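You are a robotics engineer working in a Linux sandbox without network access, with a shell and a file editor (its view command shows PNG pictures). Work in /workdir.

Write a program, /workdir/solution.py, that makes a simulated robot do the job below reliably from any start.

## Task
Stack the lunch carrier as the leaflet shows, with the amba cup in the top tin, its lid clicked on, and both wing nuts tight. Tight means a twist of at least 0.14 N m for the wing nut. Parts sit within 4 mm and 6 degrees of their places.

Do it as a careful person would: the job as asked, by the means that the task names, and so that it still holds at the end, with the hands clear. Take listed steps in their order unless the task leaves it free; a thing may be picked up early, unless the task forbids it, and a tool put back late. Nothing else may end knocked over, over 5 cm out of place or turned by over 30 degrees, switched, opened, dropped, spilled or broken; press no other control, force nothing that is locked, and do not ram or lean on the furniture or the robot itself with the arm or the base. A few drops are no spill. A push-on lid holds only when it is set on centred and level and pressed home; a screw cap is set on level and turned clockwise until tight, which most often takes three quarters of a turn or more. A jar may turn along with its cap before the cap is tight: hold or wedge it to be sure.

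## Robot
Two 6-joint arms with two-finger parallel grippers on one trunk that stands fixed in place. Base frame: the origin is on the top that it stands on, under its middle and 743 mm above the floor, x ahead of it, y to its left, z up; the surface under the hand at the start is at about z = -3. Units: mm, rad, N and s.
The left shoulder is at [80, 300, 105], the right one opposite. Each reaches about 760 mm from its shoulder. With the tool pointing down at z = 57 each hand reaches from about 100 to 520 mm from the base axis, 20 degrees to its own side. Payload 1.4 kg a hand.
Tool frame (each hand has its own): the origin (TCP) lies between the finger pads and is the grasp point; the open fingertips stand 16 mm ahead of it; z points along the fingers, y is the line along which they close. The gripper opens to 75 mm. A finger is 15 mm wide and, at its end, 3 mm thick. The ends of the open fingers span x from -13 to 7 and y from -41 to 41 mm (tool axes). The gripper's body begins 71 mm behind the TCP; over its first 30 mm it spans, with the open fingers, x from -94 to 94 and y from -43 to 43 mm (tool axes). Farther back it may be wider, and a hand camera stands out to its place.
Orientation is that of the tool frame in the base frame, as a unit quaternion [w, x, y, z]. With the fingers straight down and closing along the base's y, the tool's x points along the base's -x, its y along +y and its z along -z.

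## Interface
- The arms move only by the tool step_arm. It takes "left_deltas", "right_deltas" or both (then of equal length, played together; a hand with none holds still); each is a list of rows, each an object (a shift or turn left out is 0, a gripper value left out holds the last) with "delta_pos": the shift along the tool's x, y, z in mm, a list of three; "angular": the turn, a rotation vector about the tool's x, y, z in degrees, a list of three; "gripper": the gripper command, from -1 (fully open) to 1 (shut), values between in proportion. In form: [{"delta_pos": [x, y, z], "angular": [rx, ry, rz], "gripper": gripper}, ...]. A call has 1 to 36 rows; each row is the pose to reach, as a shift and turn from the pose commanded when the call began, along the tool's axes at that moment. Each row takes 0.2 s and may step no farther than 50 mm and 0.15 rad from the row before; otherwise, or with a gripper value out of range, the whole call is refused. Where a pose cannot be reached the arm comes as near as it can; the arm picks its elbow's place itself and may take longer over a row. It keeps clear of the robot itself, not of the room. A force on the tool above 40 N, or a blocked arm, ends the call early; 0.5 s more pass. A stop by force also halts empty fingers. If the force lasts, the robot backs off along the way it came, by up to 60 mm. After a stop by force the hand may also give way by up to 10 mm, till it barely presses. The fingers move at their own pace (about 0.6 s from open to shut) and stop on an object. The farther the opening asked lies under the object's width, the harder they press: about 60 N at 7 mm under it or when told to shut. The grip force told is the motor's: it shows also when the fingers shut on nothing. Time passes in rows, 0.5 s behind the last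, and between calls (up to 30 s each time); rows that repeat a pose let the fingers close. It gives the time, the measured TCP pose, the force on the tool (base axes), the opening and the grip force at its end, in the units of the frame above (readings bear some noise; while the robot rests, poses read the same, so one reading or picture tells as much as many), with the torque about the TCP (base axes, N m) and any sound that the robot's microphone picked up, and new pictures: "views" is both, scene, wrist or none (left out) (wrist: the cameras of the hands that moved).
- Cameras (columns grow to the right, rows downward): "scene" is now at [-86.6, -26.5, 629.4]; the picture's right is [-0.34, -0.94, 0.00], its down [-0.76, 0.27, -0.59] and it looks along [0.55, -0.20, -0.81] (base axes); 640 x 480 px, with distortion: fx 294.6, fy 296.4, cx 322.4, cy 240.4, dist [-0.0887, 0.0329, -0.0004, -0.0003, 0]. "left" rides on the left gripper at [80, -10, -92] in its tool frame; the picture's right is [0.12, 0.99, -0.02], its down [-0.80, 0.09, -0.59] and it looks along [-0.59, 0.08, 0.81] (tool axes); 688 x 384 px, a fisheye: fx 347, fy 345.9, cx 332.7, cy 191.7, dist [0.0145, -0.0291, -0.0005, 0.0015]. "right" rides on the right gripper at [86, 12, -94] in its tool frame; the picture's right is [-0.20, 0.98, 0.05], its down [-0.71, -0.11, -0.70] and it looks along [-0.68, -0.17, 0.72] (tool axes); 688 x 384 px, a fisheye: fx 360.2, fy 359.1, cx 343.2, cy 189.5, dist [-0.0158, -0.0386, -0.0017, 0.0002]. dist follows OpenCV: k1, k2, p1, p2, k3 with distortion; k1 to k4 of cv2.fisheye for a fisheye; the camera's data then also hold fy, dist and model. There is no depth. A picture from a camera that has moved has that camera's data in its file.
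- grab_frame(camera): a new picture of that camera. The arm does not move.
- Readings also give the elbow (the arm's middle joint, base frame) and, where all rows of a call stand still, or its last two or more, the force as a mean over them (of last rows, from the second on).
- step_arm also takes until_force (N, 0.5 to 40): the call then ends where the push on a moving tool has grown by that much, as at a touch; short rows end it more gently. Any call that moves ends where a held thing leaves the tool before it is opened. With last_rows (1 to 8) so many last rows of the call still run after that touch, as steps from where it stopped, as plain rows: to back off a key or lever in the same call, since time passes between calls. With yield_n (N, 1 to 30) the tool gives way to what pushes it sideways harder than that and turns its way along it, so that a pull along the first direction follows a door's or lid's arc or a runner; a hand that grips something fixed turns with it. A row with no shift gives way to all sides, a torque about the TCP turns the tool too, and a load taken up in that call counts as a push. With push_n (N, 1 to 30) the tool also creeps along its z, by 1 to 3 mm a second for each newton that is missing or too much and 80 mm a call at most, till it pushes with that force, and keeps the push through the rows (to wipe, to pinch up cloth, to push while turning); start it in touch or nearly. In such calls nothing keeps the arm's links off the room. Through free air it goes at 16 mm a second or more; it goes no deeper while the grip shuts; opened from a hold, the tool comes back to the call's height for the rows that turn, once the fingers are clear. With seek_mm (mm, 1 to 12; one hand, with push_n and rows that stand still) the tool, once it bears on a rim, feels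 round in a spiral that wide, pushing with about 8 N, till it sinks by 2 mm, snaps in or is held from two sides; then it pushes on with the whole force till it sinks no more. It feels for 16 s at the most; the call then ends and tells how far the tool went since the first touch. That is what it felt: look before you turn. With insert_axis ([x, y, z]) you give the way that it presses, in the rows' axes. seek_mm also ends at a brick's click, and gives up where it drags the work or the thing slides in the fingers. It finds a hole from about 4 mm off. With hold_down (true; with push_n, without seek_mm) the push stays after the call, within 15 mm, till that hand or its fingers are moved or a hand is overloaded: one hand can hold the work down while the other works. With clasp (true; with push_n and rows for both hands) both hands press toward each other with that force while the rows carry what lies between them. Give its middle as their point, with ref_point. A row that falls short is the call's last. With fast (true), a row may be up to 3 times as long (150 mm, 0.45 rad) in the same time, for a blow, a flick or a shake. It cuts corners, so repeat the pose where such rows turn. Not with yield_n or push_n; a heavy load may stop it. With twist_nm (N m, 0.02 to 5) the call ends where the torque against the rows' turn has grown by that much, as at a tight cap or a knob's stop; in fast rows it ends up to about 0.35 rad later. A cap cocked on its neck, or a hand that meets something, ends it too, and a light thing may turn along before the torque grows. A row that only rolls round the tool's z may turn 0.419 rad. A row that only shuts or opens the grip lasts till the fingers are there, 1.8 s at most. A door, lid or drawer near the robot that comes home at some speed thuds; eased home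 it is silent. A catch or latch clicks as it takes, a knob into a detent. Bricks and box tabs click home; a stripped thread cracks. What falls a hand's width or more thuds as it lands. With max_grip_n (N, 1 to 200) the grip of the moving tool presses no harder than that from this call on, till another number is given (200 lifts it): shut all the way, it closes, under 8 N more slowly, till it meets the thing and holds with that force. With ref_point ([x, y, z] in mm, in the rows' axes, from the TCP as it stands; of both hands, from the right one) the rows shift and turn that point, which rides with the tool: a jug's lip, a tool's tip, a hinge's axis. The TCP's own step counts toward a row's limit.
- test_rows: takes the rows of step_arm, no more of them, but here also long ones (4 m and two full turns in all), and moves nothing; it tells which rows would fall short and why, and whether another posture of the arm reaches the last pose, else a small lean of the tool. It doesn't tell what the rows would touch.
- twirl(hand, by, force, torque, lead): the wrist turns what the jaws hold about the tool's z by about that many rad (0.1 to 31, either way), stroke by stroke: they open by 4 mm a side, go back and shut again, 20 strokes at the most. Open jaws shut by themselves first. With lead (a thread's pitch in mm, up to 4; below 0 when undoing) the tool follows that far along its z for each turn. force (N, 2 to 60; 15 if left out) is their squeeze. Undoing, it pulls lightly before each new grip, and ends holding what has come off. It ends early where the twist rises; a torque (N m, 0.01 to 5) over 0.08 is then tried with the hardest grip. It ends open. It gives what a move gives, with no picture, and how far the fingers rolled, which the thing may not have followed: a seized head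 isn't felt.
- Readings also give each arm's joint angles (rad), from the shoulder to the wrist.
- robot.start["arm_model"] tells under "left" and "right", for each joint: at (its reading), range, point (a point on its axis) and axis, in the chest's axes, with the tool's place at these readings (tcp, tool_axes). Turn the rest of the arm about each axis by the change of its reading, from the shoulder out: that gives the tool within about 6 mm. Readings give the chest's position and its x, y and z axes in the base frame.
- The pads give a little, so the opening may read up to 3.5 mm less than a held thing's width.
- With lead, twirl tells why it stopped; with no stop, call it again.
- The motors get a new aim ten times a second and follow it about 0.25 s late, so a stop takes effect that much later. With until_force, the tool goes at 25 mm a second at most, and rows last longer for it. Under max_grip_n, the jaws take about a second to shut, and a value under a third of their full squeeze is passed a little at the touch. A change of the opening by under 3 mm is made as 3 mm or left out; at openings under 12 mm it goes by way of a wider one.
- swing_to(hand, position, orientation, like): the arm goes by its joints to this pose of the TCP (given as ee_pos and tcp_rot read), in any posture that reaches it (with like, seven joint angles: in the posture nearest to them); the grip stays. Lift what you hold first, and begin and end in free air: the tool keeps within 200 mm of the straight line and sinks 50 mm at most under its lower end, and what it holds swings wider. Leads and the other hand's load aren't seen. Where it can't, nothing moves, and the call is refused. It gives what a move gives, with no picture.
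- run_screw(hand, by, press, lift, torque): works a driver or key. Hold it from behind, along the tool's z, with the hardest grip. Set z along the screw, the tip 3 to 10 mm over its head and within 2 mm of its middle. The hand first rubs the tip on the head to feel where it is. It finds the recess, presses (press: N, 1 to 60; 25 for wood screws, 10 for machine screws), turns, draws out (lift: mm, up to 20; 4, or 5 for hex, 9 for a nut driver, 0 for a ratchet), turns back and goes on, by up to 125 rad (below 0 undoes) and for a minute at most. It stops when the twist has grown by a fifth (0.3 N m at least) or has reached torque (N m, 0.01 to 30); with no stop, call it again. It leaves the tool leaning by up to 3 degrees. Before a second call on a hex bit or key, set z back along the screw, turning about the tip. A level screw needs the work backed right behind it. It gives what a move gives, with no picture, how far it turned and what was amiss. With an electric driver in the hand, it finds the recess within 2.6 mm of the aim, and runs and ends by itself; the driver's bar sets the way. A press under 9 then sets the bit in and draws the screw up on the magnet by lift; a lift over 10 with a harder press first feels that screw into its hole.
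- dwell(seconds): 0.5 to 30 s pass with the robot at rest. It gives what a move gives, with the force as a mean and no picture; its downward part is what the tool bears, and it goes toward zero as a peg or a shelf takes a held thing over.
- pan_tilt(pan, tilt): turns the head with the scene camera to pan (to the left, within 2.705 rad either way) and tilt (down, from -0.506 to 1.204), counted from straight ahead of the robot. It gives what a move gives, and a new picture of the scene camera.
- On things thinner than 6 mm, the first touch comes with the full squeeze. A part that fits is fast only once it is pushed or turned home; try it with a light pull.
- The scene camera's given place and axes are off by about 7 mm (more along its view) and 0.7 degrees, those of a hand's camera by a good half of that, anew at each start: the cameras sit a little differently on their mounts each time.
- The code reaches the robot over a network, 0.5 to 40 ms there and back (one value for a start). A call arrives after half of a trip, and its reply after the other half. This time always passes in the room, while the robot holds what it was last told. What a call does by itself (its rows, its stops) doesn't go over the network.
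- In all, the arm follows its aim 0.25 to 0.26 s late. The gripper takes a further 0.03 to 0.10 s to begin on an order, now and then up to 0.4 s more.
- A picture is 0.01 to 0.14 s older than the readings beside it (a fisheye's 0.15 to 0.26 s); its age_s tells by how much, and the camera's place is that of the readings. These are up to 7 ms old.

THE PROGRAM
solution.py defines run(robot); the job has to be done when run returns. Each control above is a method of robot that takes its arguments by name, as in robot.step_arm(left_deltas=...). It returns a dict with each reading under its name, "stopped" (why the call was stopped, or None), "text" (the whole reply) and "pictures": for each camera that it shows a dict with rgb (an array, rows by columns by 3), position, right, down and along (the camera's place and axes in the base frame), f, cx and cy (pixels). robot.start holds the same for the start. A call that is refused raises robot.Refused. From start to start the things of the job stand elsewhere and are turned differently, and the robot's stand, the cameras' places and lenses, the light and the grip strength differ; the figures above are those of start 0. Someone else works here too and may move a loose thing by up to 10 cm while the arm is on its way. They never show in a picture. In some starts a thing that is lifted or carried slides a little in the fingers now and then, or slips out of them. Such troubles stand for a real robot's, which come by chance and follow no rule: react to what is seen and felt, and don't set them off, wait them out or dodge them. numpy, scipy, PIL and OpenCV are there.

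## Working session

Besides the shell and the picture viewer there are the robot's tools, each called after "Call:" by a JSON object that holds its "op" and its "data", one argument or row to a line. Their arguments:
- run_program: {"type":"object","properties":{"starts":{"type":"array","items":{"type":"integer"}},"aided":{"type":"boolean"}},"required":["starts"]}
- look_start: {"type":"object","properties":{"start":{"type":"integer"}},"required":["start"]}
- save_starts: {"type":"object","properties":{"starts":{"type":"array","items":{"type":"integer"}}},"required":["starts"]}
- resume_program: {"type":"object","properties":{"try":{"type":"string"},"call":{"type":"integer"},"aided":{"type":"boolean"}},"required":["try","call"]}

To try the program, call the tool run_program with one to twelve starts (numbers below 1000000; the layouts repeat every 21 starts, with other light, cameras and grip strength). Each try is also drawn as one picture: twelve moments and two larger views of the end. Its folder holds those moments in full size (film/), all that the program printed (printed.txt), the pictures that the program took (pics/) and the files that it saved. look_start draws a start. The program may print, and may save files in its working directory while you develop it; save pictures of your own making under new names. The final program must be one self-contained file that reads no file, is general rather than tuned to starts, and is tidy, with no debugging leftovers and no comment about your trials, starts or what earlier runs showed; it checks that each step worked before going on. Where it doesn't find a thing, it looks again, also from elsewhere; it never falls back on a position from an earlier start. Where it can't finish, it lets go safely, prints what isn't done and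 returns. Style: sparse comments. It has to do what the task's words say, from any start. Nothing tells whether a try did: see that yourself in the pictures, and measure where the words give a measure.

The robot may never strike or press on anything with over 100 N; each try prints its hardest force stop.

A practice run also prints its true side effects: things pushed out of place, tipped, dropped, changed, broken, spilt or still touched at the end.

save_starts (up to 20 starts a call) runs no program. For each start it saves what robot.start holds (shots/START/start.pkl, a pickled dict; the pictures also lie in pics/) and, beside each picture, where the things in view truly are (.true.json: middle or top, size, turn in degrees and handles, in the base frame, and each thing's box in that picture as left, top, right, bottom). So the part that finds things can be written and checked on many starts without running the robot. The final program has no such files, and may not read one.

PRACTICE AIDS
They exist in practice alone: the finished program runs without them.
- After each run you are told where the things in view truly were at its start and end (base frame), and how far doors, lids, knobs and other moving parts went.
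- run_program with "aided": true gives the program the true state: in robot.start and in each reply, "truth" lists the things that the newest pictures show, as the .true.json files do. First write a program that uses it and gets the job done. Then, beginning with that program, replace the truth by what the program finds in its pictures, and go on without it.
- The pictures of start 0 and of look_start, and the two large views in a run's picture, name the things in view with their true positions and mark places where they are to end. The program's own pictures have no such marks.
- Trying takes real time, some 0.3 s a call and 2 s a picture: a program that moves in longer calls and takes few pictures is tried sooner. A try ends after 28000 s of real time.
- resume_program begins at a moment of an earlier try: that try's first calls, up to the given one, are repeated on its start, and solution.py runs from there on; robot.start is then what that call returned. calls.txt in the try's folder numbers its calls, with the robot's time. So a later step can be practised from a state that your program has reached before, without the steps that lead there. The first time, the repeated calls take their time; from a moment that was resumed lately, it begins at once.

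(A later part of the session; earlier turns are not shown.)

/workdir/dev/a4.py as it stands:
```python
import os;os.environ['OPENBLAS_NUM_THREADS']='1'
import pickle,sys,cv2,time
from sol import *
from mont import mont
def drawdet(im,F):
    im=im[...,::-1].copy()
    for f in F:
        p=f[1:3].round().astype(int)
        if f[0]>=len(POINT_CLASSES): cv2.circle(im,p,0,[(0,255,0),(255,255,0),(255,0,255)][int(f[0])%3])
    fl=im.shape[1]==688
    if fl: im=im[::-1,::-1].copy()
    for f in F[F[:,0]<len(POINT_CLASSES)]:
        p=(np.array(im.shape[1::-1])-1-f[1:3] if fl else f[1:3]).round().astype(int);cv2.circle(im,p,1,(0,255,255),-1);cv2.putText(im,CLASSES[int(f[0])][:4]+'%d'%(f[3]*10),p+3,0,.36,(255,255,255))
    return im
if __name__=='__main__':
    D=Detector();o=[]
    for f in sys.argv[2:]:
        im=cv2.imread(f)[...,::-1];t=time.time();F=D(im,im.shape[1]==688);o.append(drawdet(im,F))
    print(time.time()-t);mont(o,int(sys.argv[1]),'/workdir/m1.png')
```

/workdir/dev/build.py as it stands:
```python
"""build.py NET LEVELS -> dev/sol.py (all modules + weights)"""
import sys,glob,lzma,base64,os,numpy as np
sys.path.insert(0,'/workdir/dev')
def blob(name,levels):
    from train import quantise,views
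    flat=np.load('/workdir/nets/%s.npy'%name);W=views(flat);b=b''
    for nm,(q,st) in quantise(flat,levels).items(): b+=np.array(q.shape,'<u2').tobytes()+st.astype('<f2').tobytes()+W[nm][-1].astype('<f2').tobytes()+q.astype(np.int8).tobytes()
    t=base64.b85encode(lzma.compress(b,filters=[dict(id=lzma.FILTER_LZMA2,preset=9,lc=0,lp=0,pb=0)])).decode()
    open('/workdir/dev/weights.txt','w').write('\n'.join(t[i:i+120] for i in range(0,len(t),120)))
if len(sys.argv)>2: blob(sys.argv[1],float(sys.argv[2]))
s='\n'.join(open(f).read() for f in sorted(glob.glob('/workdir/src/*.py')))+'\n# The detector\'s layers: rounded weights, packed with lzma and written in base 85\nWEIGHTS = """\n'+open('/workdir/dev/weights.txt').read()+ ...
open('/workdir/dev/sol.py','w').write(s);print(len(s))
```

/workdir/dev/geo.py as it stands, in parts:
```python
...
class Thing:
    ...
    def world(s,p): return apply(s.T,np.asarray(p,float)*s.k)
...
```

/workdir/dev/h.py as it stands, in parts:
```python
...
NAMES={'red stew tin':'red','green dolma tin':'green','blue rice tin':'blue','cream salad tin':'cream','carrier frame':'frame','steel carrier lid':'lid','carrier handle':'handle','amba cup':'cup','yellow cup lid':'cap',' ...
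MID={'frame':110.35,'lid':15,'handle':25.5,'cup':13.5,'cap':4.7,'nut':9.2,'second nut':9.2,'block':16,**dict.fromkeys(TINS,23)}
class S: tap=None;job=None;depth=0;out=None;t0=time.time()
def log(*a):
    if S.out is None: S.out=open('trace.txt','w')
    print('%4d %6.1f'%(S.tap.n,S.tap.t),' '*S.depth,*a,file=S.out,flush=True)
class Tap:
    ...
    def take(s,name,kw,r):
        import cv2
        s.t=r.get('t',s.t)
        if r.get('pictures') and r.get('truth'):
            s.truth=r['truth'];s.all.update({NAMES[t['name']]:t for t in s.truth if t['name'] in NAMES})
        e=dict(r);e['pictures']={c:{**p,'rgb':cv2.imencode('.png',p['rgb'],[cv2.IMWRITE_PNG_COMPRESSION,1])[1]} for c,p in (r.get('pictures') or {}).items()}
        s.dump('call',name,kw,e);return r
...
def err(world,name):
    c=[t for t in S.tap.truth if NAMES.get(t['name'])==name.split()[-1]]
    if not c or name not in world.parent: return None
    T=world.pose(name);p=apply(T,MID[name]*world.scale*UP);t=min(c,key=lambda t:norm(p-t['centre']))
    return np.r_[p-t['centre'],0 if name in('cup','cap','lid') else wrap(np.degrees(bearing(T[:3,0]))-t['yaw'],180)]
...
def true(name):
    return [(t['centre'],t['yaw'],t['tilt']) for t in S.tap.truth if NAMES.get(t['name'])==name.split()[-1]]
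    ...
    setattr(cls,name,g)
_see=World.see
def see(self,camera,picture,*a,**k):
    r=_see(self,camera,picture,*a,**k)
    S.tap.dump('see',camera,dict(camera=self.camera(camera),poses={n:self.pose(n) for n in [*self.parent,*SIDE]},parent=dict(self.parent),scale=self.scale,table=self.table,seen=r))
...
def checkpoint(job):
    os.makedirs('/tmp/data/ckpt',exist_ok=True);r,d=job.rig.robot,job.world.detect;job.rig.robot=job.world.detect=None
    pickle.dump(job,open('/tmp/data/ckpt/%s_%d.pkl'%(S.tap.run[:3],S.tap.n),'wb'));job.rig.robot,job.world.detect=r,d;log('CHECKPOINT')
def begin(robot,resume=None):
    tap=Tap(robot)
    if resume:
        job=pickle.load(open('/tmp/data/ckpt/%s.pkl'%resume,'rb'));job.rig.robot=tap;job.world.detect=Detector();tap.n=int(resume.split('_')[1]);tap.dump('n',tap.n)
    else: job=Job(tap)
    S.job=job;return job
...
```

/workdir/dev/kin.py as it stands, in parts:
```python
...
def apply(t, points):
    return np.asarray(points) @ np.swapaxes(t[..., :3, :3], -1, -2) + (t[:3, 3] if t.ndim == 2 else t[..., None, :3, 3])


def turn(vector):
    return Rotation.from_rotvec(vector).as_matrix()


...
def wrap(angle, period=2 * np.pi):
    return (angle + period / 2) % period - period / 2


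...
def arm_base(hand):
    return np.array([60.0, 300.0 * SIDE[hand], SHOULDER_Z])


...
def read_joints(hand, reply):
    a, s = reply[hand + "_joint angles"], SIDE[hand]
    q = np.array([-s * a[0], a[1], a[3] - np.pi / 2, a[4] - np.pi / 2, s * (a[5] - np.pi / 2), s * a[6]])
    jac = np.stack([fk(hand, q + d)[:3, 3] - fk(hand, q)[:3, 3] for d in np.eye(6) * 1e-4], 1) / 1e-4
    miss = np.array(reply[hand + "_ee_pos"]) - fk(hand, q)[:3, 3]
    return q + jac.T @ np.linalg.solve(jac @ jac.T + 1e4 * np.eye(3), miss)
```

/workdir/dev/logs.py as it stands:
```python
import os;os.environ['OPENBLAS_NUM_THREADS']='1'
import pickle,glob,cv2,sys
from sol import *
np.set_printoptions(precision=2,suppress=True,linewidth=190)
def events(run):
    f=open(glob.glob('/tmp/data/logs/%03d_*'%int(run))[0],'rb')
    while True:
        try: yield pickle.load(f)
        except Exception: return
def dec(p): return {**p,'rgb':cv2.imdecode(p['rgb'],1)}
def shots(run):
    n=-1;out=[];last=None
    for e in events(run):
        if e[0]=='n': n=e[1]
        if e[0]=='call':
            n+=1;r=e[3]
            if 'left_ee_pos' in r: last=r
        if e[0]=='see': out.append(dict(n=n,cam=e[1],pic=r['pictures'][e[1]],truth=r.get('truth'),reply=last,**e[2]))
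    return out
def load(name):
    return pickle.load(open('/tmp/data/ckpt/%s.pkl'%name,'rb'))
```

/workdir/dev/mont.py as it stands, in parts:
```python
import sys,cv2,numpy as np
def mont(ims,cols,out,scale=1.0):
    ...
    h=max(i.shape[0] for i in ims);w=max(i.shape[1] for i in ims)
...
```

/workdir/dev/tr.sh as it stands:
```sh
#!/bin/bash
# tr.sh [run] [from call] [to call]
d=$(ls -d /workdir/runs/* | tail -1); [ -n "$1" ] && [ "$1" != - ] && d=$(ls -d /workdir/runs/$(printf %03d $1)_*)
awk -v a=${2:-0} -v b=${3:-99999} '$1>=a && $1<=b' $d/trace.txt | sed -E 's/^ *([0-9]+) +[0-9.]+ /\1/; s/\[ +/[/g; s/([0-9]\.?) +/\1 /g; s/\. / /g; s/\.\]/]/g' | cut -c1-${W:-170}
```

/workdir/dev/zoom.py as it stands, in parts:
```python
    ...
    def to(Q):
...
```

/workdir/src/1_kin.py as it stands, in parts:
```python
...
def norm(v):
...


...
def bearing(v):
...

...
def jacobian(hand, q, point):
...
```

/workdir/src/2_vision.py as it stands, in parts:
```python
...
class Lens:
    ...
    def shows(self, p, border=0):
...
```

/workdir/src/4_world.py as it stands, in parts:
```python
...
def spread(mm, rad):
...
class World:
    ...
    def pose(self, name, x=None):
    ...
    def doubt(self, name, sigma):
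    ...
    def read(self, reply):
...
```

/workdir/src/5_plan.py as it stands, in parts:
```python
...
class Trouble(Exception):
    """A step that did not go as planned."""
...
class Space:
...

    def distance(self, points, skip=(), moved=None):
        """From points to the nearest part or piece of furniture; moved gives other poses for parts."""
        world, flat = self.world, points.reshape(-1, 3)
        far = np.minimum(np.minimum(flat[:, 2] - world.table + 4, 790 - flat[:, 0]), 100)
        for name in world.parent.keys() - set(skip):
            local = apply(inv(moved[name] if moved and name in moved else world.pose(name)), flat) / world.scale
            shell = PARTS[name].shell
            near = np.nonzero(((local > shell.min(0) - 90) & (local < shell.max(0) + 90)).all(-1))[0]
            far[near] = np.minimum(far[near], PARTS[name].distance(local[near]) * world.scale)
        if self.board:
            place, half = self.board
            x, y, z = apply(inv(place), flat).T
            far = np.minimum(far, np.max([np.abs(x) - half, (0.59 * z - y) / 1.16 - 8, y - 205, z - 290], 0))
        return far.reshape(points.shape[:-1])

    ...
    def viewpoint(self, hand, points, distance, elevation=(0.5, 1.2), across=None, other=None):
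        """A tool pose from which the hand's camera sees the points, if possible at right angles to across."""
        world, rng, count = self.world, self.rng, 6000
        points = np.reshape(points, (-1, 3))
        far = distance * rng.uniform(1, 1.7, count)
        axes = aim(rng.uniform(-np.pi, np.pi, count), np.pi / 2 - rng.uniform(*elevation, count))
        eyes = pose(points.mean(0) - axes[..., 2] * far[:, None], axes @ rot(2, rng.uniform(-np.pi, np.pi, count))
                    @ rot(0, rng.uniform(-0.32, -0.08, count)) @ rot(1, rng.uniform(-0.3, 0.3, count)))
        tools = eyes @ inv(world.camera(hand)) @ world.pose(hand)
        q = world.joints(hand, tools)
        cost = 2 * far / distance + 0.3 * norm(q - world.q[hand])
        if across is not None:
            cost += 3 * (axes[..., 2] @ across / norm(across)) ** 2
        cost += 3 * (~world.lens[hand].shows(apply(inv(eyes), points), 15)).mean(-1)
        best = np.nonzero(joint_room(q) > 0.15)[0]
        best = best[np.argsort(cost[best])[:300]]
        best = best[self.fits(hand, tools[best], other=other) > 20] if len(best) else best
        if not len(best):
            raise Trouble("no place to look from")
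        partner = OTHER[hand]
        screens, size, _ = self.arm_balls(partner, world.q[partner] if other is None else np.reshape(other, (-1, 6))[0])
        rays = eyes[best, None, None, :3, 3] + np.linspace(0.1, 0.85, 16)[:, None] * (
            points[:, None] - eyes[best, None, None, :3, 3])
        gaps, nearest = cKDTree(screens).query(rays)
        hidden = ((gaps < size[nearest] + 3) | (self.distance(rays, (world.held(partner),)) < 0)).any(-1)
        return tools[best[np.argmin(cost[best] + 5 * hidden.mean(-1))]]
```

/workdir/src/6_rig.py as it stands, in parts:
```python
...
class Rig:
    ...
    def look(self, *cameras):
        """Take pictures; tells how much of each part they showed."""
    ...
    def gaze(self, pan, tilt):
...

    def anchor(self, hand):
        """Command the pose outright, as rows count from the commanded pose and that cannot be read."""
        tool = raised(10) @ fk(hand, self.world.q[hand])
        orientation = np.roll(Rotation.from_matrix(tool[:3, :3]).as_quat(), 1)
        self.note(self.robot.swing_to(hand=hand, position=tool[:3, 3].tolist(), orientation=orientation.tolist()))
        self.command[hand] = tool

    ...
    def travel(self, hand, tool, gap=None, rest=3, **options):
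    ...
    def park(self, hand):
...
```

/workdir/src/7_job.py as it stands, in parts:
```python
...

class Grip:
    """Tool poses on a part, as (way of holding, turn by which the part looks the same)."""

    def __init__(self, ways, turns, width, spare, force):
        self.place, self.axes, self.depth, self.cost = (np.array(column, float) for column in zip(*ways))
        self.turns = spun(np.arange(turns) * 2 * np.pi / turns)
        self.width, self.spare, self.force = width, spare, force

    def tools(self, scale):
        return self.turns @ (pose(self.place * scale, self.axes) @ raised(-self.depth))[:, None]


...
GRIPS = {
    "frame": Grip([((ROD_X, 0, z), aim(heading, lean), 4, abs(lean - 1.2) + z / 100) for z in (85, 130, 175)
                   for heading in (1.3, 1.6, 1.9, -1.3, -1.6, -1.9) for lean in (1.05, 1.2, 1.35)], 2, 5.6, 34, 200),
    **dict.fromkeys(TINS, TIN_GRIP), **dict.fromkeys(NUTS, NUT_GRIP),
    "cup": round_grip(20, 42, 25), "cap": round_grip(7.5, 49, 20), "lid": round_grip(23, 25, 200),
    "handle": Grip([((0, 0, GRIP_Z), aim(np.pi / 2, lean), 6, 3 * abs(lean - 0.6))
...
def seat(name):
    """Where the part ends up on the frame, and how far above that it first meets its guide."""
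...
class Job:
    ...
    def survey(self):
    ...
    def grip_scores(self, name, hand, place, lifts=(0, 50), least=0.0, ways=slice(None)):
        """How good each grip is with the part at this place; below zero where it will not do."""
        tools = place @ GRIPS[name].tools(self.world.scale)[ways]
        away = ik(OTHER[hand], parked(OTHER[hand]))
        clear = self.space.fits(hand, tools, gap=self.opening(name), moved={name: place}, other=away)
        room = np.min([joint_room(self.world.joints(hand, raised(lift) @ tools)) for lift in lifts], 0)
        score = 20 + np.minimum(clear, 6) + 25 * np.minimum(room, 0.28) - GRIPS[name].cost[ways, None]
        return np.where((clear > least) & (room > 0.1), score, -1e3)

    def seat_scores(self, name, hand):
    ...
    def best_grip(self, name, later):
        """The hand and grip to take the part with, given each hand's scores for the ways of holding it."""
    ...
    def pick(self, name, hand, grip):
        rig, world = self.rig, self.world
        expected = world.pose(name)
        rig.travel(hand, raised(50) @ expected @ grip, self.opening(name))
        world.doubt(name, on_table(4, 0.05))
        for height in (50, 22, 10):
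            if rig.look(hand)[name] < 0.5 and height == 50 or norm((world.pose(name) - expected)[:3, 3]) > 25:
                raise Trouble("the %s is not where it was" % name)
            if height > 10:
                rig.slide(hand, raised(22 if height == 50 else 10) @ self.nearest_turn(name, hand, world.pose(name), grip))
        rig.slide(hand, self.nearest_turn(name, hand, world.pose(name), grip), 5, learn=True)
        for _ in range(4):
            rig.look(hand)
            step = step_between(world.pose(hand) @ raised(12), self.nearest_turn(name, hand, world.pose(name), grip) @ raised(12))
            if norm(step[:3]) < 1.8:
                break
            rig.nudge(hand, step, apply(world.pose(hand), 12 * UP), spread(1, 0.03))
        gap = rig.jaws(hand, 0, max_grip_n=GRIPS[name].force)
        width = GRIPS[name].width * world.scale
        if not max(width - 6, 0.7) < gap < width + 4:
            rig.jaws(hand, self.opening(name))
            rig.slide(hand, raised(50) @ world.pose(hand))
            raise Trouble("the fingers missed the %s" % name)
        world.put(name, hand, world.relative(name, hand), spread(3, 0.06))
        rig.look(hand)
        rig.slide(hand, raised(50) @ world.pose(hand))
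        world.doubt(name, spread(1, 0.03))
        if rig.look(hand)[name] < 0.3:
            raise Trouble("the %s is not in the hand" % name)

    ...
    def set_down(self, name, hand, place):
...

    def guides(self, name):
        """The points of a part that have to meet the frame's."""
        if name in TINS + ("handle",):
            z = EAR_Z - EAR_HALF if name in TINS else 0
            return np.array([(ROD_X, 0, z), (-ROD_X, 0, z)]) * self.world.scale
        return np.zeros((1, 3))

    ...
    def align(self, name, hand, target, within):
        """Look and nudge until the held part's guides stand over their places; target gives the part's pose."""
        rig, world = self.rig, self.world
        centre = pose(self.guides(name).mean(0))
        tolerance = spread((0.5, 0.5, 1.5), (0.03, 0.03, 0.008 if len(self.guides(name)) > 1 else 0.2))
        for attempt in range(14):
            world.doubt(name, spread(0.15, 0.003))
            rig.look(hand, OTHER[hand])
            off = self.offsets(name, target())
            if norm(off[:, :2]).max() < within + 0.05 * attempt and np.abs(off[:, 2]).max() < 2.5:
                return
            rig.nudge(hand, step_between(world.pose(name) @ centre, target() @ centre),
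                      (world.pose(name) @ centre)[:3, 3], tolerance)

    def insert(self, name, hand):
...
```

View /workdir/m1.png

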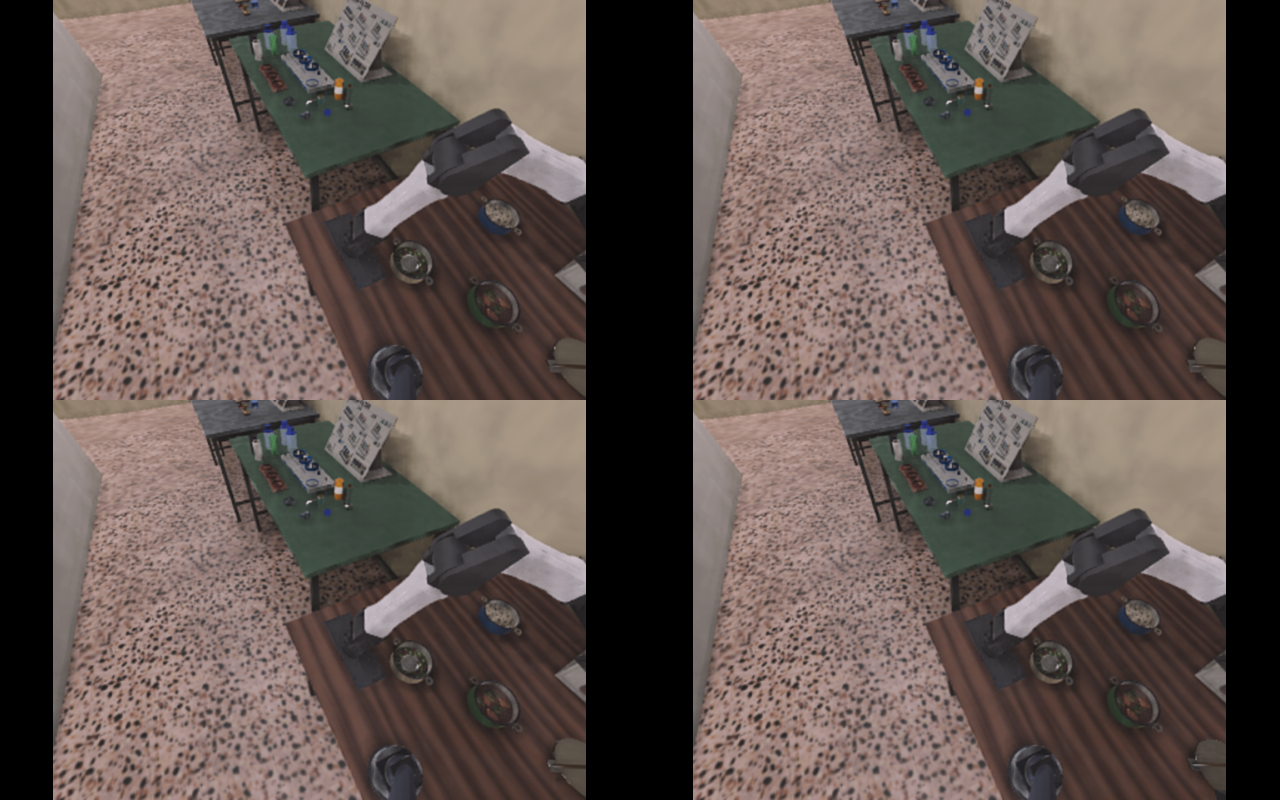

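```bash
cd /workdir/dev; python3 - <<'E'
p='h.py';s=open(p).read()
s=s.replace('''_see=World.see
def see(self,camera,picture,*a,**k):
''','''DESIGN={'frame':(156.2,120,220.7),'red':(157.2,112,46),'handle':(157.2,96,51),'lid':(112,112,30),'block':(110,44,22)}
def oracle(w,truth):
    rows=[];nuts=[t for t in truth if t['name']=='wing nut'];pairs=[(NAMES[t['name']],t) for t in truth if NAMES.get(t['name']) in PARTS and t['name']!='wing nut']
    d=lambda n,t:norm(apply(w.pose(n),9*UP)-t['centre']) if n in w.parent else 60
    if len(nuts)==2: pairs+=min([list(zip(NUTS,o)) for o in(nuts,nuts[::-1])],key=lambda z:sum(d(*a) for a in z))
    elif nuts: pairs+=[min([(n,nuts[0]) for n in NUTS],key=lambda a:d(*a))]
    for n,t in pairs:
        y=np.radians(t['yaw'])
        if n not in w.parent or w.parent[n]=='table' and(norm(apply(w.pose(n),MID[n]*w.scale*UP)-t['centre'])>20 or n not in('cup','cap','lid') and abs(wrap(bearing(w.pose(n)[:3,0])-y,2*np.pi if n in NUTS else np.pi))>.3):
            w.lay(n,t['centre'],y,5,.1)
            if t['foot_top_z'][0]>w.table+5 or n=='block': w.doubt(n,spread((0,0,10),0))
    def f(x):
        o=[]
        for n,t in pairs:
            T=w.pose(n,x);k=x[:,w.slot['scale']];o+=[T[:,:3,3]+T[:,:3,2]*MID[n]*k-t['centre']]
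            if n not in('cup','cap','lid'): o+=[wrap(np.degrees(bearing(T[:,:3,0]))-t['yaw'],180)[:,None]]
            if n in DESIGN: o+=[(k*DESIGN[n]-t['size']).mean(-1,keepdims=True)]
            if t['tilt']==0: o+=[np.degrees(T[:,:2,2])]
        return np.hstack(o)
    if not pairs: return
    for it in range(2):
        e=f(np.vstack([w.x,w.x+1e-5*np.eye(len(w.x))]));J=((e[1:]-e[0])/1e-5).T;x0=w.x.copy()
        for j,e0 in zip(J,e[0]):
            r=e0+j@(w.x-x0);Pj=w.cov@j;v=j@Pj
            if v>.12 or abs(r)>.65: w.x=w.x-Pj*r/(v+.1);w.cov=w.cov-np.outer(Pj,Pj)/(v+.1)
        bad=[n for n,t in pairs if np.abs(err(w,n)).max()>1.1]
        if not bad or it: break
        for n in bad: w.doubt(n,spread(1.5,.02))
_see=World.see
def see(self,camera,picture,*a,**k):
    if getattr(S,'oracle',0): oracle(self,S.tap.truth)
''')
s=s.replace("print('%4d %6.1f'%(S.tap.n,S.tap.t),' '*S.depth,*a,file=S.out,flush=True)","print('%4d %6.1f'%(S.tap.n,S.tap.t),'.'*S.depth+' '.join(map(str,a)).replace('\\n',''),file=S.out,flush=True)")
s=s.replace("if r.get('pictures') and r.get('truth'):\n            s.truth=r['truth']","if r.get('pictures'):\n            s.truth=r.get('truth') or []")
open(p,'w').write(s)
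p='../src/5_plan.py';s=open(p).read()
s=s.replace("cost += 3 * (~world.lens[hand].shows(apply(inv(eyes), points), 15)).mean(-1)","cost += 20 * (~world.lens[hand].shows(apply(inv(eyes), points), 50)).mean(-1)").replace("distance * rng.uniform(1, 1.7, count)","distance * rng.uniform(1, 1.5, count) ** 2")
open(p,'w').write(s)
E
python3 - <<'E'
from logs import *
for r in (13,14,15):
  s=shots(r)[-2]
  print([(t['centre'],t['yaw']) for t in s['truth'] if t['name']=='wing nut'],[(s['poses'][n][:3,3].round(),np.degrees(bearing(s['poses'][n][:3,0])).round()) for n in NUTS if n in s['poses']])
import json
R={}
for i in range(21):
    T={t['name']:t['size'] for c in('scene','left','right') for t in json.load(open(f'../shots/{i}/pics/000_{c}.true.json'))['things']}
    k=np.mean([T['peg block'][0]/110,T['steel carrier lid'][0]/112,T['carrier frame'][1]/120]) if 'peg block' in T and 'steel carrier lid' in T else None
    if k:
        for n in T: R.setdefault(n,[]).append(np.array(T[n])/k)
for n in R: print(n,np.mean(R[n],0),np.std(R[n],0))
E
cat > e3.py <<'E'
from h import *
@guarded
def run(robot):
    S.oracle=1;job=begin(robot);w=job.world;name='frame';S.focus=(name,)
    job.survey();job.rig.gaze(-.2,1.0);checkpoint(job)
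    place=pose((190,-110,w.table),rot(2,.9))
    g=job.best_grip(name,{h:job.grip_scores(name,h,place).max(-1) for h in SIDE})
    job.pick(name,*g);log(true(name))
    job.set_down(name,g[0],place);job.rig.park(g[0]);job.rig.look('scene');checkpoint(job)
E
python3 build.py
```

```text
[([268.0, -481.0, 3.0], 62.0), ([320.0, -497.0, 3.0], -64.0)] [(array([ 256., -479.,   -0.]), np.float64(52.0)), (array([ 325., -496.,   -1.]), np.float64(-71.0))]
[] [(array([ 188., -647.,   -0.]), np.float64(110.0)), (array([ 326., -496.,   -1.]), np.float64(-76.0))]
[([268.0, -481.0, 3.0], 62.0), ([320.0, -497.0, 3.0], -64.0)] [(array([ 233., -594.,    8.]), np.float64(-160.0)), (array([ 330., -491.,    5.]), np.float64(-61.0))]
carrier frame [156.07 120.13 220.64] [0.45 0.3  0.46]
red stew tin [156.96 111.96  46.09] [0.4  0.17 0.31]
green dolma tin [156.96 111.96  46.09] [0.4  0.17 0.31]
blue rice tin [156.96 111.96  46.09] [0.4  0.17 0.31]
cream salad tin [156.96 111.96  46.09] [0.4  0.17 0.31]
amba cup [42.02 42.02 27.06] [0.3  0.3  0.29]
steel carrier lid [111.96 111.96  30.08] [0.17 0.17 0.29]
carrier handle [156.96  95.95  50.9 ] [0.4  0.28 0.32]
yellow cup lid [49.01 49.01  9.42] [0.33 0.33 0.2 ]
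wing nut [32.01 12.93 18.43] [0.3  0.33 0.31]
peg block [109.92  44.06  21.96] [0.19 0.29 0.3 ]
lunch carrier leaflet [433.64 198.91 273.9 ] [20.37  9.34 12.85]
myrtle sprig [ 37.66  35.63 182.2 ] [0. 0. 0.]
369661
```

Call:
{"op": "run_program", "data": {
  "starts": [0],
  "aided": true
}}

```text
start 0: the program ran to its end; ended at 45 s after 34 calls; force stops 0; side effects: none; picture: runs/016_start0/film.png
truly, at the start (base frame, mm): carrier frame middle [389.0, -166.0, 101.0], turned -27.0 degrees; red stew tin middle [453.0, 50.0, 19.0], turned -103.0 degrees; green dolma tin middle [294.0, 18.0, 19.0], turned -83.0 degrees; blue rice tin middle [502.0, 197.0, 19.0], turned 94.0 degrees; cream salad tin middle [173.0, 193.0, 19.0], turned -84.0 degrees; amba cup middle [149.0, -530.0, 10.0], turned -32.0 degrees; steel carrier lid middle [401.0, -368.0, 11.0], turned 169.0 degrees; carrier handle middle [221.0, -268.0, 21.0], turned -104.0 degrees; yellow cup lid middle [210.0, -634.0, 2.0], turned -6.0 degrees; wing nut middle [268.0, -481.0, 3.0], turned 62.0 degrees; wing nut middle [320.0, -497.0, 3.0], turned -64.0 degrees; peg block middle [418.0, -512.0, 18.0], turned -112.0 degrees; lunch carrier leaflet middle [637.0, -207.0, 132.0], turned -85.0 degrees
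truly, at the end (base frame, mm): carrier frame middle [284.0, -157.0, 101.0], turned -61.0 degrees; red stew tin middle [453.0, 50.0, 19.0], turned -103.0 degrees; green dolma tin middle [294.0, 18.0, 19.0], turned -83.0 degrees; blue rice tin middle [502.0, 197.0, 19.0], turned 94.0 degrees; cream salad tin middle [173.0, 193.0, 19.0], turned -84.0 degrees; amba cup middle [149.0, -530.0, 10.0], turned -32.0 degrees; steel carrier lid middle [401.0, -368.0, 11.0], turned 169.0 degrees; carrier handle middle [221.0, -268.0, 21.0], turned -104.0 degrees; yellow cup lid middle [210.0, -634.0, 2.0], turned -6.0 degrees; wing nut middle [268.0, -481.0, 3.0], turned 62.0 degrees; wing nut middle [320.0, -497.0, 3.0], turned -64.0 degrees; peg block middle [418.0, -512.0, 18.0], turned -112.0 degrees; lunch carrier leaflet middle [637.0, -207.0, 132.0], turned -85.0 degrees
  File "/workdir/dev/sol.py", line 938, in travel
  File "/workdir/dev/sol.py", line 895, in follow
  File "/workdir/dev/sol.py", line 883, in send
sol.Trouble: stopped in row 6 (left hand): the held thing left the tool; the commanded pose is now the measured one
calls 34 cpu 4 real 46
```

```bash
/workdir/dev/tr.sh - 14 | head -60
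```

```text
14...see scene frame:0.4 red:3.9 green:3.6 blue:3.2 cream:4.2 | frame[-0.5 -0.4 -0.4 0.6]
14gaze -0.2 1
15.see scene frame:4.2 red:2.7 green:3.5 blue:2.8 cream:3.9 lid:1.5 handl:2.9 block:0.7 nut:1.5 secon:1.8 | frame[-0.5 -0.5 -0.4 0.8]
15CHECKPOINT
15best_grip frame {}
15 -> (left,T[-63 4 81]/91)
15pick frame left T[-63 4 81]/91
15.travel left T[334 -135 128]/65 39.2
17.see left frame:1.0 lid:1.9 handl:1.2 secon:1.8 | frame[-0.2 -0.1 -0.4 -0.2]
17.slide left T[335 -134 100]/64
19.see left frame:1.9 lid:1.6 handl:0.8 nut:1.0 secon:0.9 | frame[-0.3 0 -0.5 -0 ]
19.slide left T[334 -134 89]/65
21.see left frame:1.1 lid:1.2 handl:1.2 secon:1.3 | frame[-0.3 0.1 -0.7 -0 ]
21.slide left T[334 -134 78]/65 5 learn=True
23.see left frame:2.5 lid:0.3 handl:1.4 secon:1.0 | frame[-0.3 0.1 -0.5 0.3]
23.nudge left [-1.6 -2.6 -3.5 0 -0 0 ] [331 -141.8 77.7] [1 1 1 0 0 0]
25.see left frame:2.0 handl:0.7 secon:0.8 | frame[-0.2 -0 -0.6 0.6]
25.nudge left [-1.5 -1.5 -0.7 -0 0 0 ] [330.9 -143.2 74.7] [1 1 1 0 0 0]
27.see left frame:2.3 handl:0.8 secon:0.4 | frame[-0.2 -0.1 -0.6 0.9]
27.nudge left [-0.4 -2.1 2.2 -0 -0 0 ] [329.7 -142.9 71.9] [1 1 1 0 0 0]
29.see left frame:2.2 lid:0.5 handl:0.8 secon:0.8 | frame[-0.1 -0.1 -0.6 0.6]
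29.jaws left 0 max_grip_n=200
30 -> 4.9
31.see left frame:1.7 handl:1.1 nut:0.2 secon:0.9 | frame[-0 -0.1 -0 0.2]
31.slide left T[336 -138 132]/65
33.see left frame:0.5 lid:0.4 handl:0.5 secon:1.5 | frame[0 -0.1 0.1 -0 ]
33[([389.0, -166.0, 143.0], -27.0, 2)]
33set_down frame left T[190 -110 -3]/51
33.best_turn frame left T[190 -110 -3]/51 (0,50)
33 -> T[0 0 0]/0
33.travel left T[151 -158 132]/143
34..! step_arm stopped in row 6 (left hand): the held thing left the tool; the commanded pose is now the measured one stopped in row 6 (left hand): the held thing left th
34..TROUBLE stopped in row 6 (left hand): the held thing left the tool; the commanded pose is now the measured one
```

```bash
cd /workdir/dev; python3 view.py 16 2 m 29 33; python3 - <<'E'
from logs import *
from mont import mont
fs=sorted(glob.glob('../runs/016*/film/*'));print(fs[-5:])
a=cv2.imread('../m1.png');mont([cv2.imread(f) for f in fs[-4:]],2,'/workdir/m2.png');b=cv2.imread('../m2.png')
cv2.imwrite('../m1.png',np.vstack([a,cv2.resize(b,(a.shape[1],b.shape[0]*a.shape[1]//b.shape[1]))]))
print([e[3]['text'] for e in events(16) if e[0]=='call'][-1])
E
```

```text
['../runs/016_start0/film/07_21s.png', '../runs/016_start0/film/08_23s.png', '../runs/016_start0/film/09_29s.png', '../runs/016_start0/film/10_42s.png', '../runs/016_start0/film/11_45s.png']
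t: 44.9
left_ee_pos: [256.6, -188.7, 274.9]
left_tcp_rot: [0.43, 0.642, 0.505, -0.384]
left_contact_force: [0.5, 0.2, 0.4]
left_moment: [0.01, -0.02, 0.0]
left_finger_gap: 0.0
left_grasp_force: 46.4
left_joint angles: [1.052, 0.236, 0.0, 1.422, 0.316, 1.03, -0.391]
left_elbow: [99.9, 229.1, 361.9]
right_ee_pos: [254.2, -482.6, 231.3]
right_tcp_rot: [0.285, 0.352, 0.883, -0.119]
right_contact_force: [0.5, 0.1, 0.0]
right_moment: [0.02, -0.02, 0.02]
right_finger_gap: 74.9
right_grasp_force: 0.1
right_joint angles: [-0.747, -0.353, 0.0, 1.761, 1.105, 1.587, 0.009]
right_elbow: [8.1, -251.9, 353.0]
left joints allow a turn about the tool's z of: [1.571, -2.443]
chest position: [0.0, -0.1, 105.1]
chest axes: [[1.0, 0.0, 0.0], [0.0, 1.0, 0.0], [0.0, 0.0, 1.0]]
head pan, tilt: [-0.199, 1.0]
stopped in row 6 (left hand): the held thing left the tool; the commanded pose is now the measured one
```

View /workdir/m1.png

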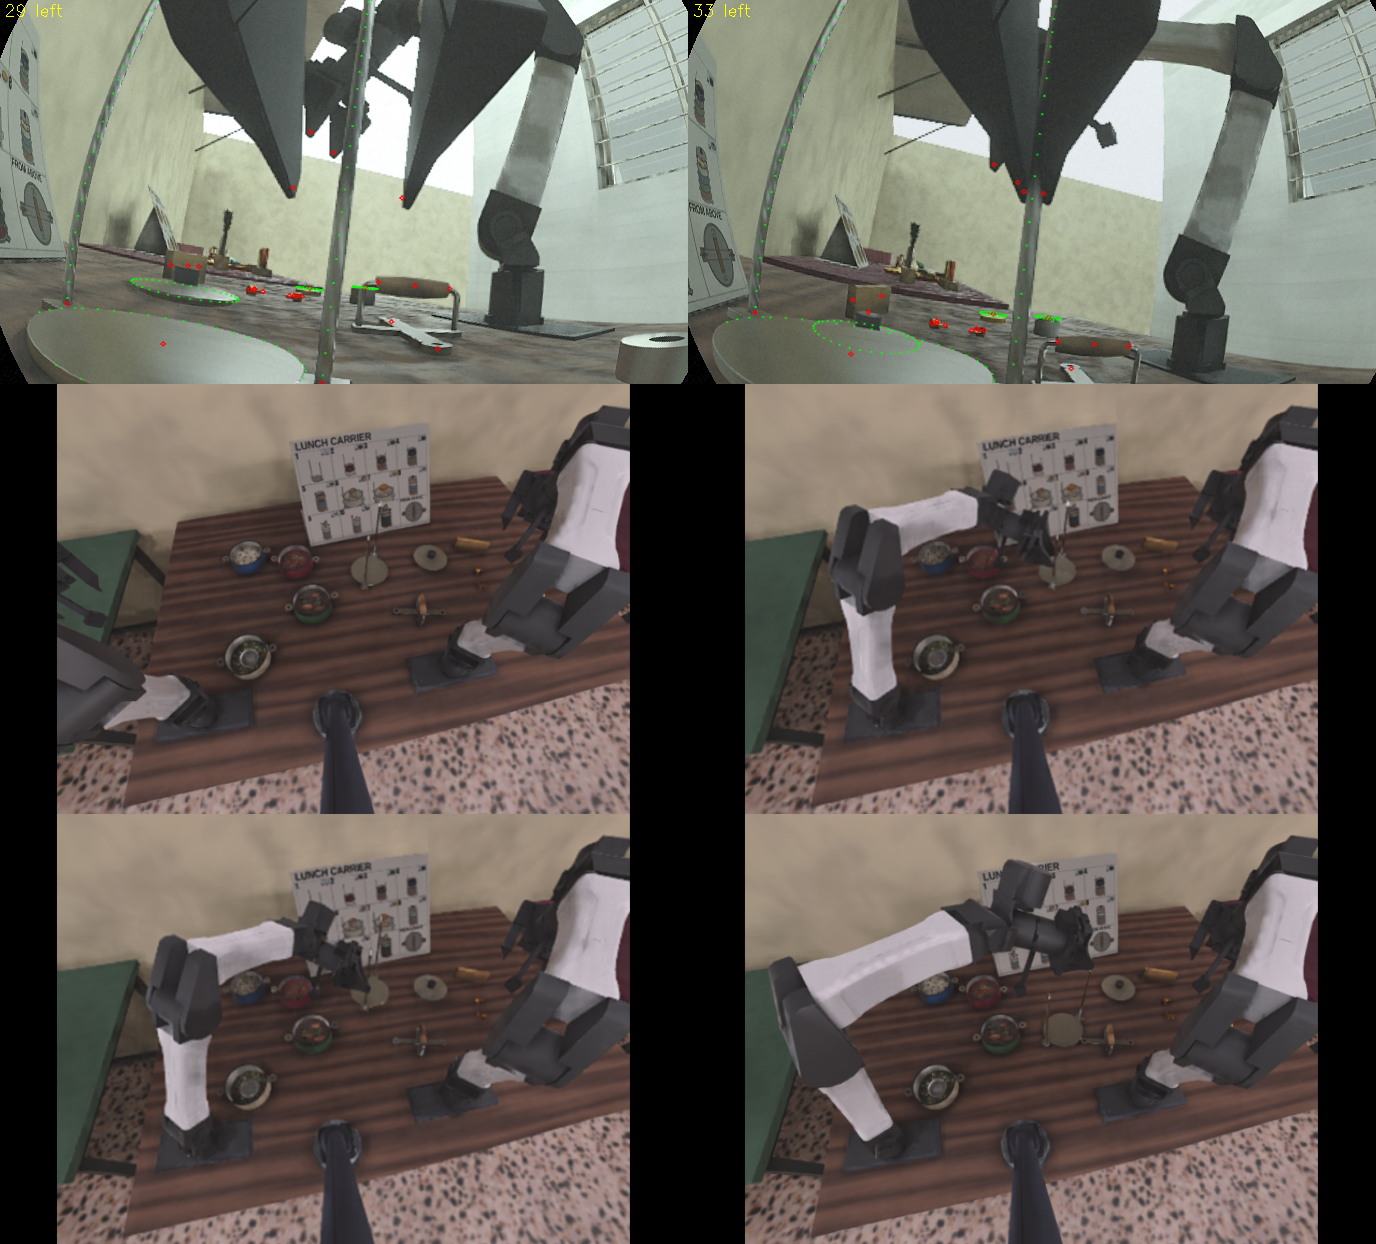

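```bash
cd /workdir/dev; cat >> logs.py <<'E'
def moves(run):
    cmd={};out=[]
    for e in events(run):
        if e[0]=='cmd': cmd=dict(e[1])
        if e[0]!='call' or 'left_ee_pos' not in e[3]: continue
        _,name,kw,r=e
        if name=='swing_to': cmd[kw['hand']]=pose(kw['position'],Rotation.from_quat(np.roll(kw['orientation'],-1)).as_matrix())
        for h in SIDE:
            if kw.get(h+'_deltas') and h in cmd:
                row=kw[h+'_deltas'][-1];q=read_joints(h,r);cmd[h]=cmd[h]@pose(row['delta_pos'],turn(np.radians(row['angular'])))
                if r['stopped']: cmd[h]=fk(h,q);continue
                tau=jacobian(h,q,fk(h,q)[:3,3]).T@np.r_[np.multiply(r[h+'_contact_force'],1e-3),r[h+'_moment']]
                out.append(dict(hand=h,q=q,qc=ik(h,cmd[h]),tau=tau,r=r))
    return out
E
sed -i "s/tap.dump('n',tap.n)/tap.dump('n',tap.n);tap.dump('cmd',job.rig.command)/" h.py
python3 - <<'E'
from logs import *
M=moves(13)+moves(14)+moves(16)
for m in M[2:]: print(m['hand'][0],((m['q']-m['qc'])*1e3).round(),m['tau'])
d=np.array([m['q']-m['qc'] for m in M]);t=np.array([m['tau'] for m in M])
for j in range(6): print(j,np.polyfit(d[:,j],t[:,j],1),np.corrcoef(d[:,j],t[:,j])[0,1])
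E
```

```text
l [-15.  16. -25.  23.   2.  18.] [-0.46 -0.47 -1.2  -0.7  -0.33  0.13]
r [  7.  10. -10.  16.   1.  11.] [ 0.35 -0.46 -1.12 -0.62  0.21 -0.  ]
r [ -2. -22.  17.  20.  14. -12.] [ 0.72  1.11  2.25  1.87  0.29 -0.39]
r [ -4. -19. -23.  20.  11.   9.] [-0.69 -1.4  -0.81 -0.14  0.06 -0.  ]
r [  2. -20. -22.  19. -20. -12.] [-0.15 -1.3  -1.17 -0.52 -0.   -0.02]
r [  5. -21. -15.  19. -16.  -1.] [ 0.21 -0.95 -0.38  0.08  0.16 -0.12]
r [ 2. -3. -7.  7. 15. 13.] [-0.59 -0.69 -0.61 -0.28 -0.06  0.08]
r [ 2. -3. -7.  3. 10. 11.] [ 0.4  -0.51 -0.38 -0.18  0.21  0.05]
r [ -1.  32.  44. -17. -35.  16.] [-0.19  2.55  2.16  0.9  -0.45  0.03]
l [-16.  21. -30.  29.  -3.  18.] [-0.46 -0.44 -1.2  -0.72 -0.35  0.13]
r [ 10.  11. -13.  15.   1.   8.] [ 0.44 -0.41 -1.17 -0.67  0.26 -0.01]
l [  3. -26.  26.   7.  21.  14.] [-0.81 -0.1   0.9   0.73 -0.4   0.28]
l [  8. -18. -14.  30.  16.   1.] [ 0.25 -0.73 -0.21  0.12 -0.13  0.12]
l [  7. -18. -24.  28.  18. -16.] [ 0.42 -0.99 -0.7  -0.19 -0.07  0.01]
l [  4. -16. -21.  27.  15.  -1.] [ 0.61 -0.54 -0.32  0.01  0.04  0.1 ]
l [  8.  -1.  -4.   5. -20. -16.] [ 0.49 -0.21 -0.04 -0.02 -0.02 -0.07]
l [  2.  -1. -16.  27.  21. -15.] [ 0.85 -0.38 -0.83 -0.42  0.36 -0.1 ]
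l [  2.  -1.  -3.  16.  22. -12.] [ 0.38 -0.75 -0.82 -0.36  0.06 -0.09]
l [ 2. -1. -3.  6. 17. -3.] [ 0.27 -0.1  -0.29 -0.19  0.09 -0.08]
l [ 3. 46. 36. 13. 37. 24.] [-0.23  3.04  2.48  0.89  0.52  0.18]
0 [35.85  0.02] 0.5384493684572453
1 [37.49 -0.19] 0.6440677102093276
2 [51.82  0.07] 0.8872681769922177
3 [-18.6    0.21] -0.3079522414743039
4 [ 6.67 -0.02] 0.4381877660343075
5 [ 7.02 -0.01] 0.6586987993640087
```

```bash
cd /workdir; python3 - <<'E'
p='src/7_job.py';s=open(p).read()
s=s.replace('''    def guides(self, name):''','''    def free_places(self, name, centre, count):
        """Resting poses with room round them, at random but mostly near the centre."""
        world, rng, part = self.world, self.space.rng, PARTS[name]
        spots = centre + rng.normal(size=(1500, 2)) * np.linspace(20, 200, 1500)[:, None]
        places = pose(np.c_[spots, np.full(1500, world.table)], rot(2, rng.uniform(-np.pi, np.pi, 1500))) @ part.rest
        outline = apply(places, part.shell * world.scale) * (1, 1, 0) + (world.table + 8) * UP
        gaps = self.space.distance(outline, (name,), table=False).min(-1)
        bases = np.min([norm(spots - arm_base(hand)[:2]) for hand in SIDE], 0)
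        return places[(gaps > 35) & (bases > 220) & (spots[:, 0] > 140) & (spots[:, 0] < 520) & (np.abs(spots[:, 1]) < 600)][:count]

    def shift(self, name, places, worth):
        """Carry the part to the best of the places that a hand can bring it to."""
        take = {hand: self.grip_scores(name, hand, self.world.pose(name)) for hand in SIDE}
        best = 0.0, None
        for i in np.argsort(worth)[::-1]:
            if worth[i] + 2 * BEST_GRIP < best[0]:
                break
            for hand in (hand for hand in SIDE if take[hand].max() > 0):
                scores = take[hand] + self.grip_scores(name, hand, places[i]).max(-1)[:, None] + worth[i]
                if scores.max() > best[0]:
                    best = scores.max(), (hand, np.unravel_index(scores.argmax(), scores.shape), places[i])
        if not best[1]:
            raise Trouble("no way to move the %s" % name)
        hand, grip, place = best[1]
        self.pick(name, hand, GRIPS[name].tools(self.world.scale)[grip])
        self.set_down(name, hand, place)

    def stage(self, name, later):
        """Move the part to where a hand can take it in a way that suits its seat."""
        places = self.free_places(name, (300, self.world.pose(name)[1, 3] / 2), 60)
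        worth = [max((self.grip_scores(name, hand, place).max(-1) + later[hand]).max() for hand in SIDE) for place in places]
        self.shift(name, places, np.maximum(worth, 10 - norm(places[:, :2, 3] - (300, 0)) / 50))

    def take(self, name):
        later = {hand: self.seat_scores(name, hand) for hand in SIDE}
        for _ in range(3):
            choice = self.best_grip(name, later)
            if choice:
                self.pick(name, *choice)
                return choice[0]
            self.stage(name, later)
        raise Trouble("no grip suits the %s" % name)

    def guides(self, name):''')
s=s.replace('''        expected = world.pose(name)
        rig.travel(''','''        expected = world.pose(name)
        rig.park(OTHER[hand])
        rig.travel(''')
s=s.replace("score = 20 + np.minimum(clear, 6) + 25 * np.minimum(room, 0.28) - GRIPS[name].cost[ways, None]","score = BEST_GRIP + np.minimum(clear - 6, 0) + 25 * np.minimum(room - 0.25, 0) - GRIPS[name].cost[ways, None]")
s=s.replace("class Grip:",'BEST_GRIP = 33\n\n\nclass Grip:')
s=s.replace('''            rig.look(hand, OTHER[hand])''','''            rig.look(hand, OTHER[hand])''')
open(p,'w').write(s)
p='src/5_plan.py';s=open(p).read()
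s=s.replace("def distance(self, points, skip=(), moved=None):","def distance(self, points, skip=(), moved=None, table=True):")
s=s.replace("np.minimum(flat[:, 2] - world.table + 4, 790 - flat[:, 0]), 100)","np.minimum(flat[:, 2] - world.table + 4 if table else 100, 790 - flat[:, 0]), 100)")
open(p,'w').write(s)
p='src/6_rig.py';s=open(p).read()
s=s.replace('''    def anchor(''','''    def face(self, point):
        way = point - self.world.head[:3, 3]
        return self.gaze(bearing(way), np.arctan2(-way[2], norm(way[:2])))

    def anchor(''')
open(p,'w').write(s)
p='dev/h.py';s=open(p).read()
s=s.replace("'frame':(156.2,120,220.7),'red':(157.2,112,46),'handle':(157.2,96,51)","'frame':(156,120,220.7),'red':(157,112,46),'handle':(157,96,51)")
open(p,'w').write(s)
E
cat > dev/e3.py <<'E'
from h import *
@guarded
def run(robot):
    S.oracle=1;job=begin(robot);w=job.world;name='frame';S.focus=(name,)
    job.survey();job.rig.face(w.pose('frame')[:3,3]);checkpoint(job)
    places=job.free_places('frame',(290,0),200)
    worth=60-norm(places[:,:2,3]-(290,0))/10-10*np.abs(wrap(bearing(places[:,:3,0])-np.pi/2,np.pi))
    job.shift('frame',places,worth);checkpoint(job)
    for name in TINS+('cup',):
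        S.focus=(name,'frame')
        hand=job.take(name);job.rig.face(w.pose('frame')[:3,3]);checkpoint(job)
        job.insert(name,hand);checkpoint(job)
        print(name,true(name),true('frame'))
E
cd dev; python3 build.py
```

```text
372402
```

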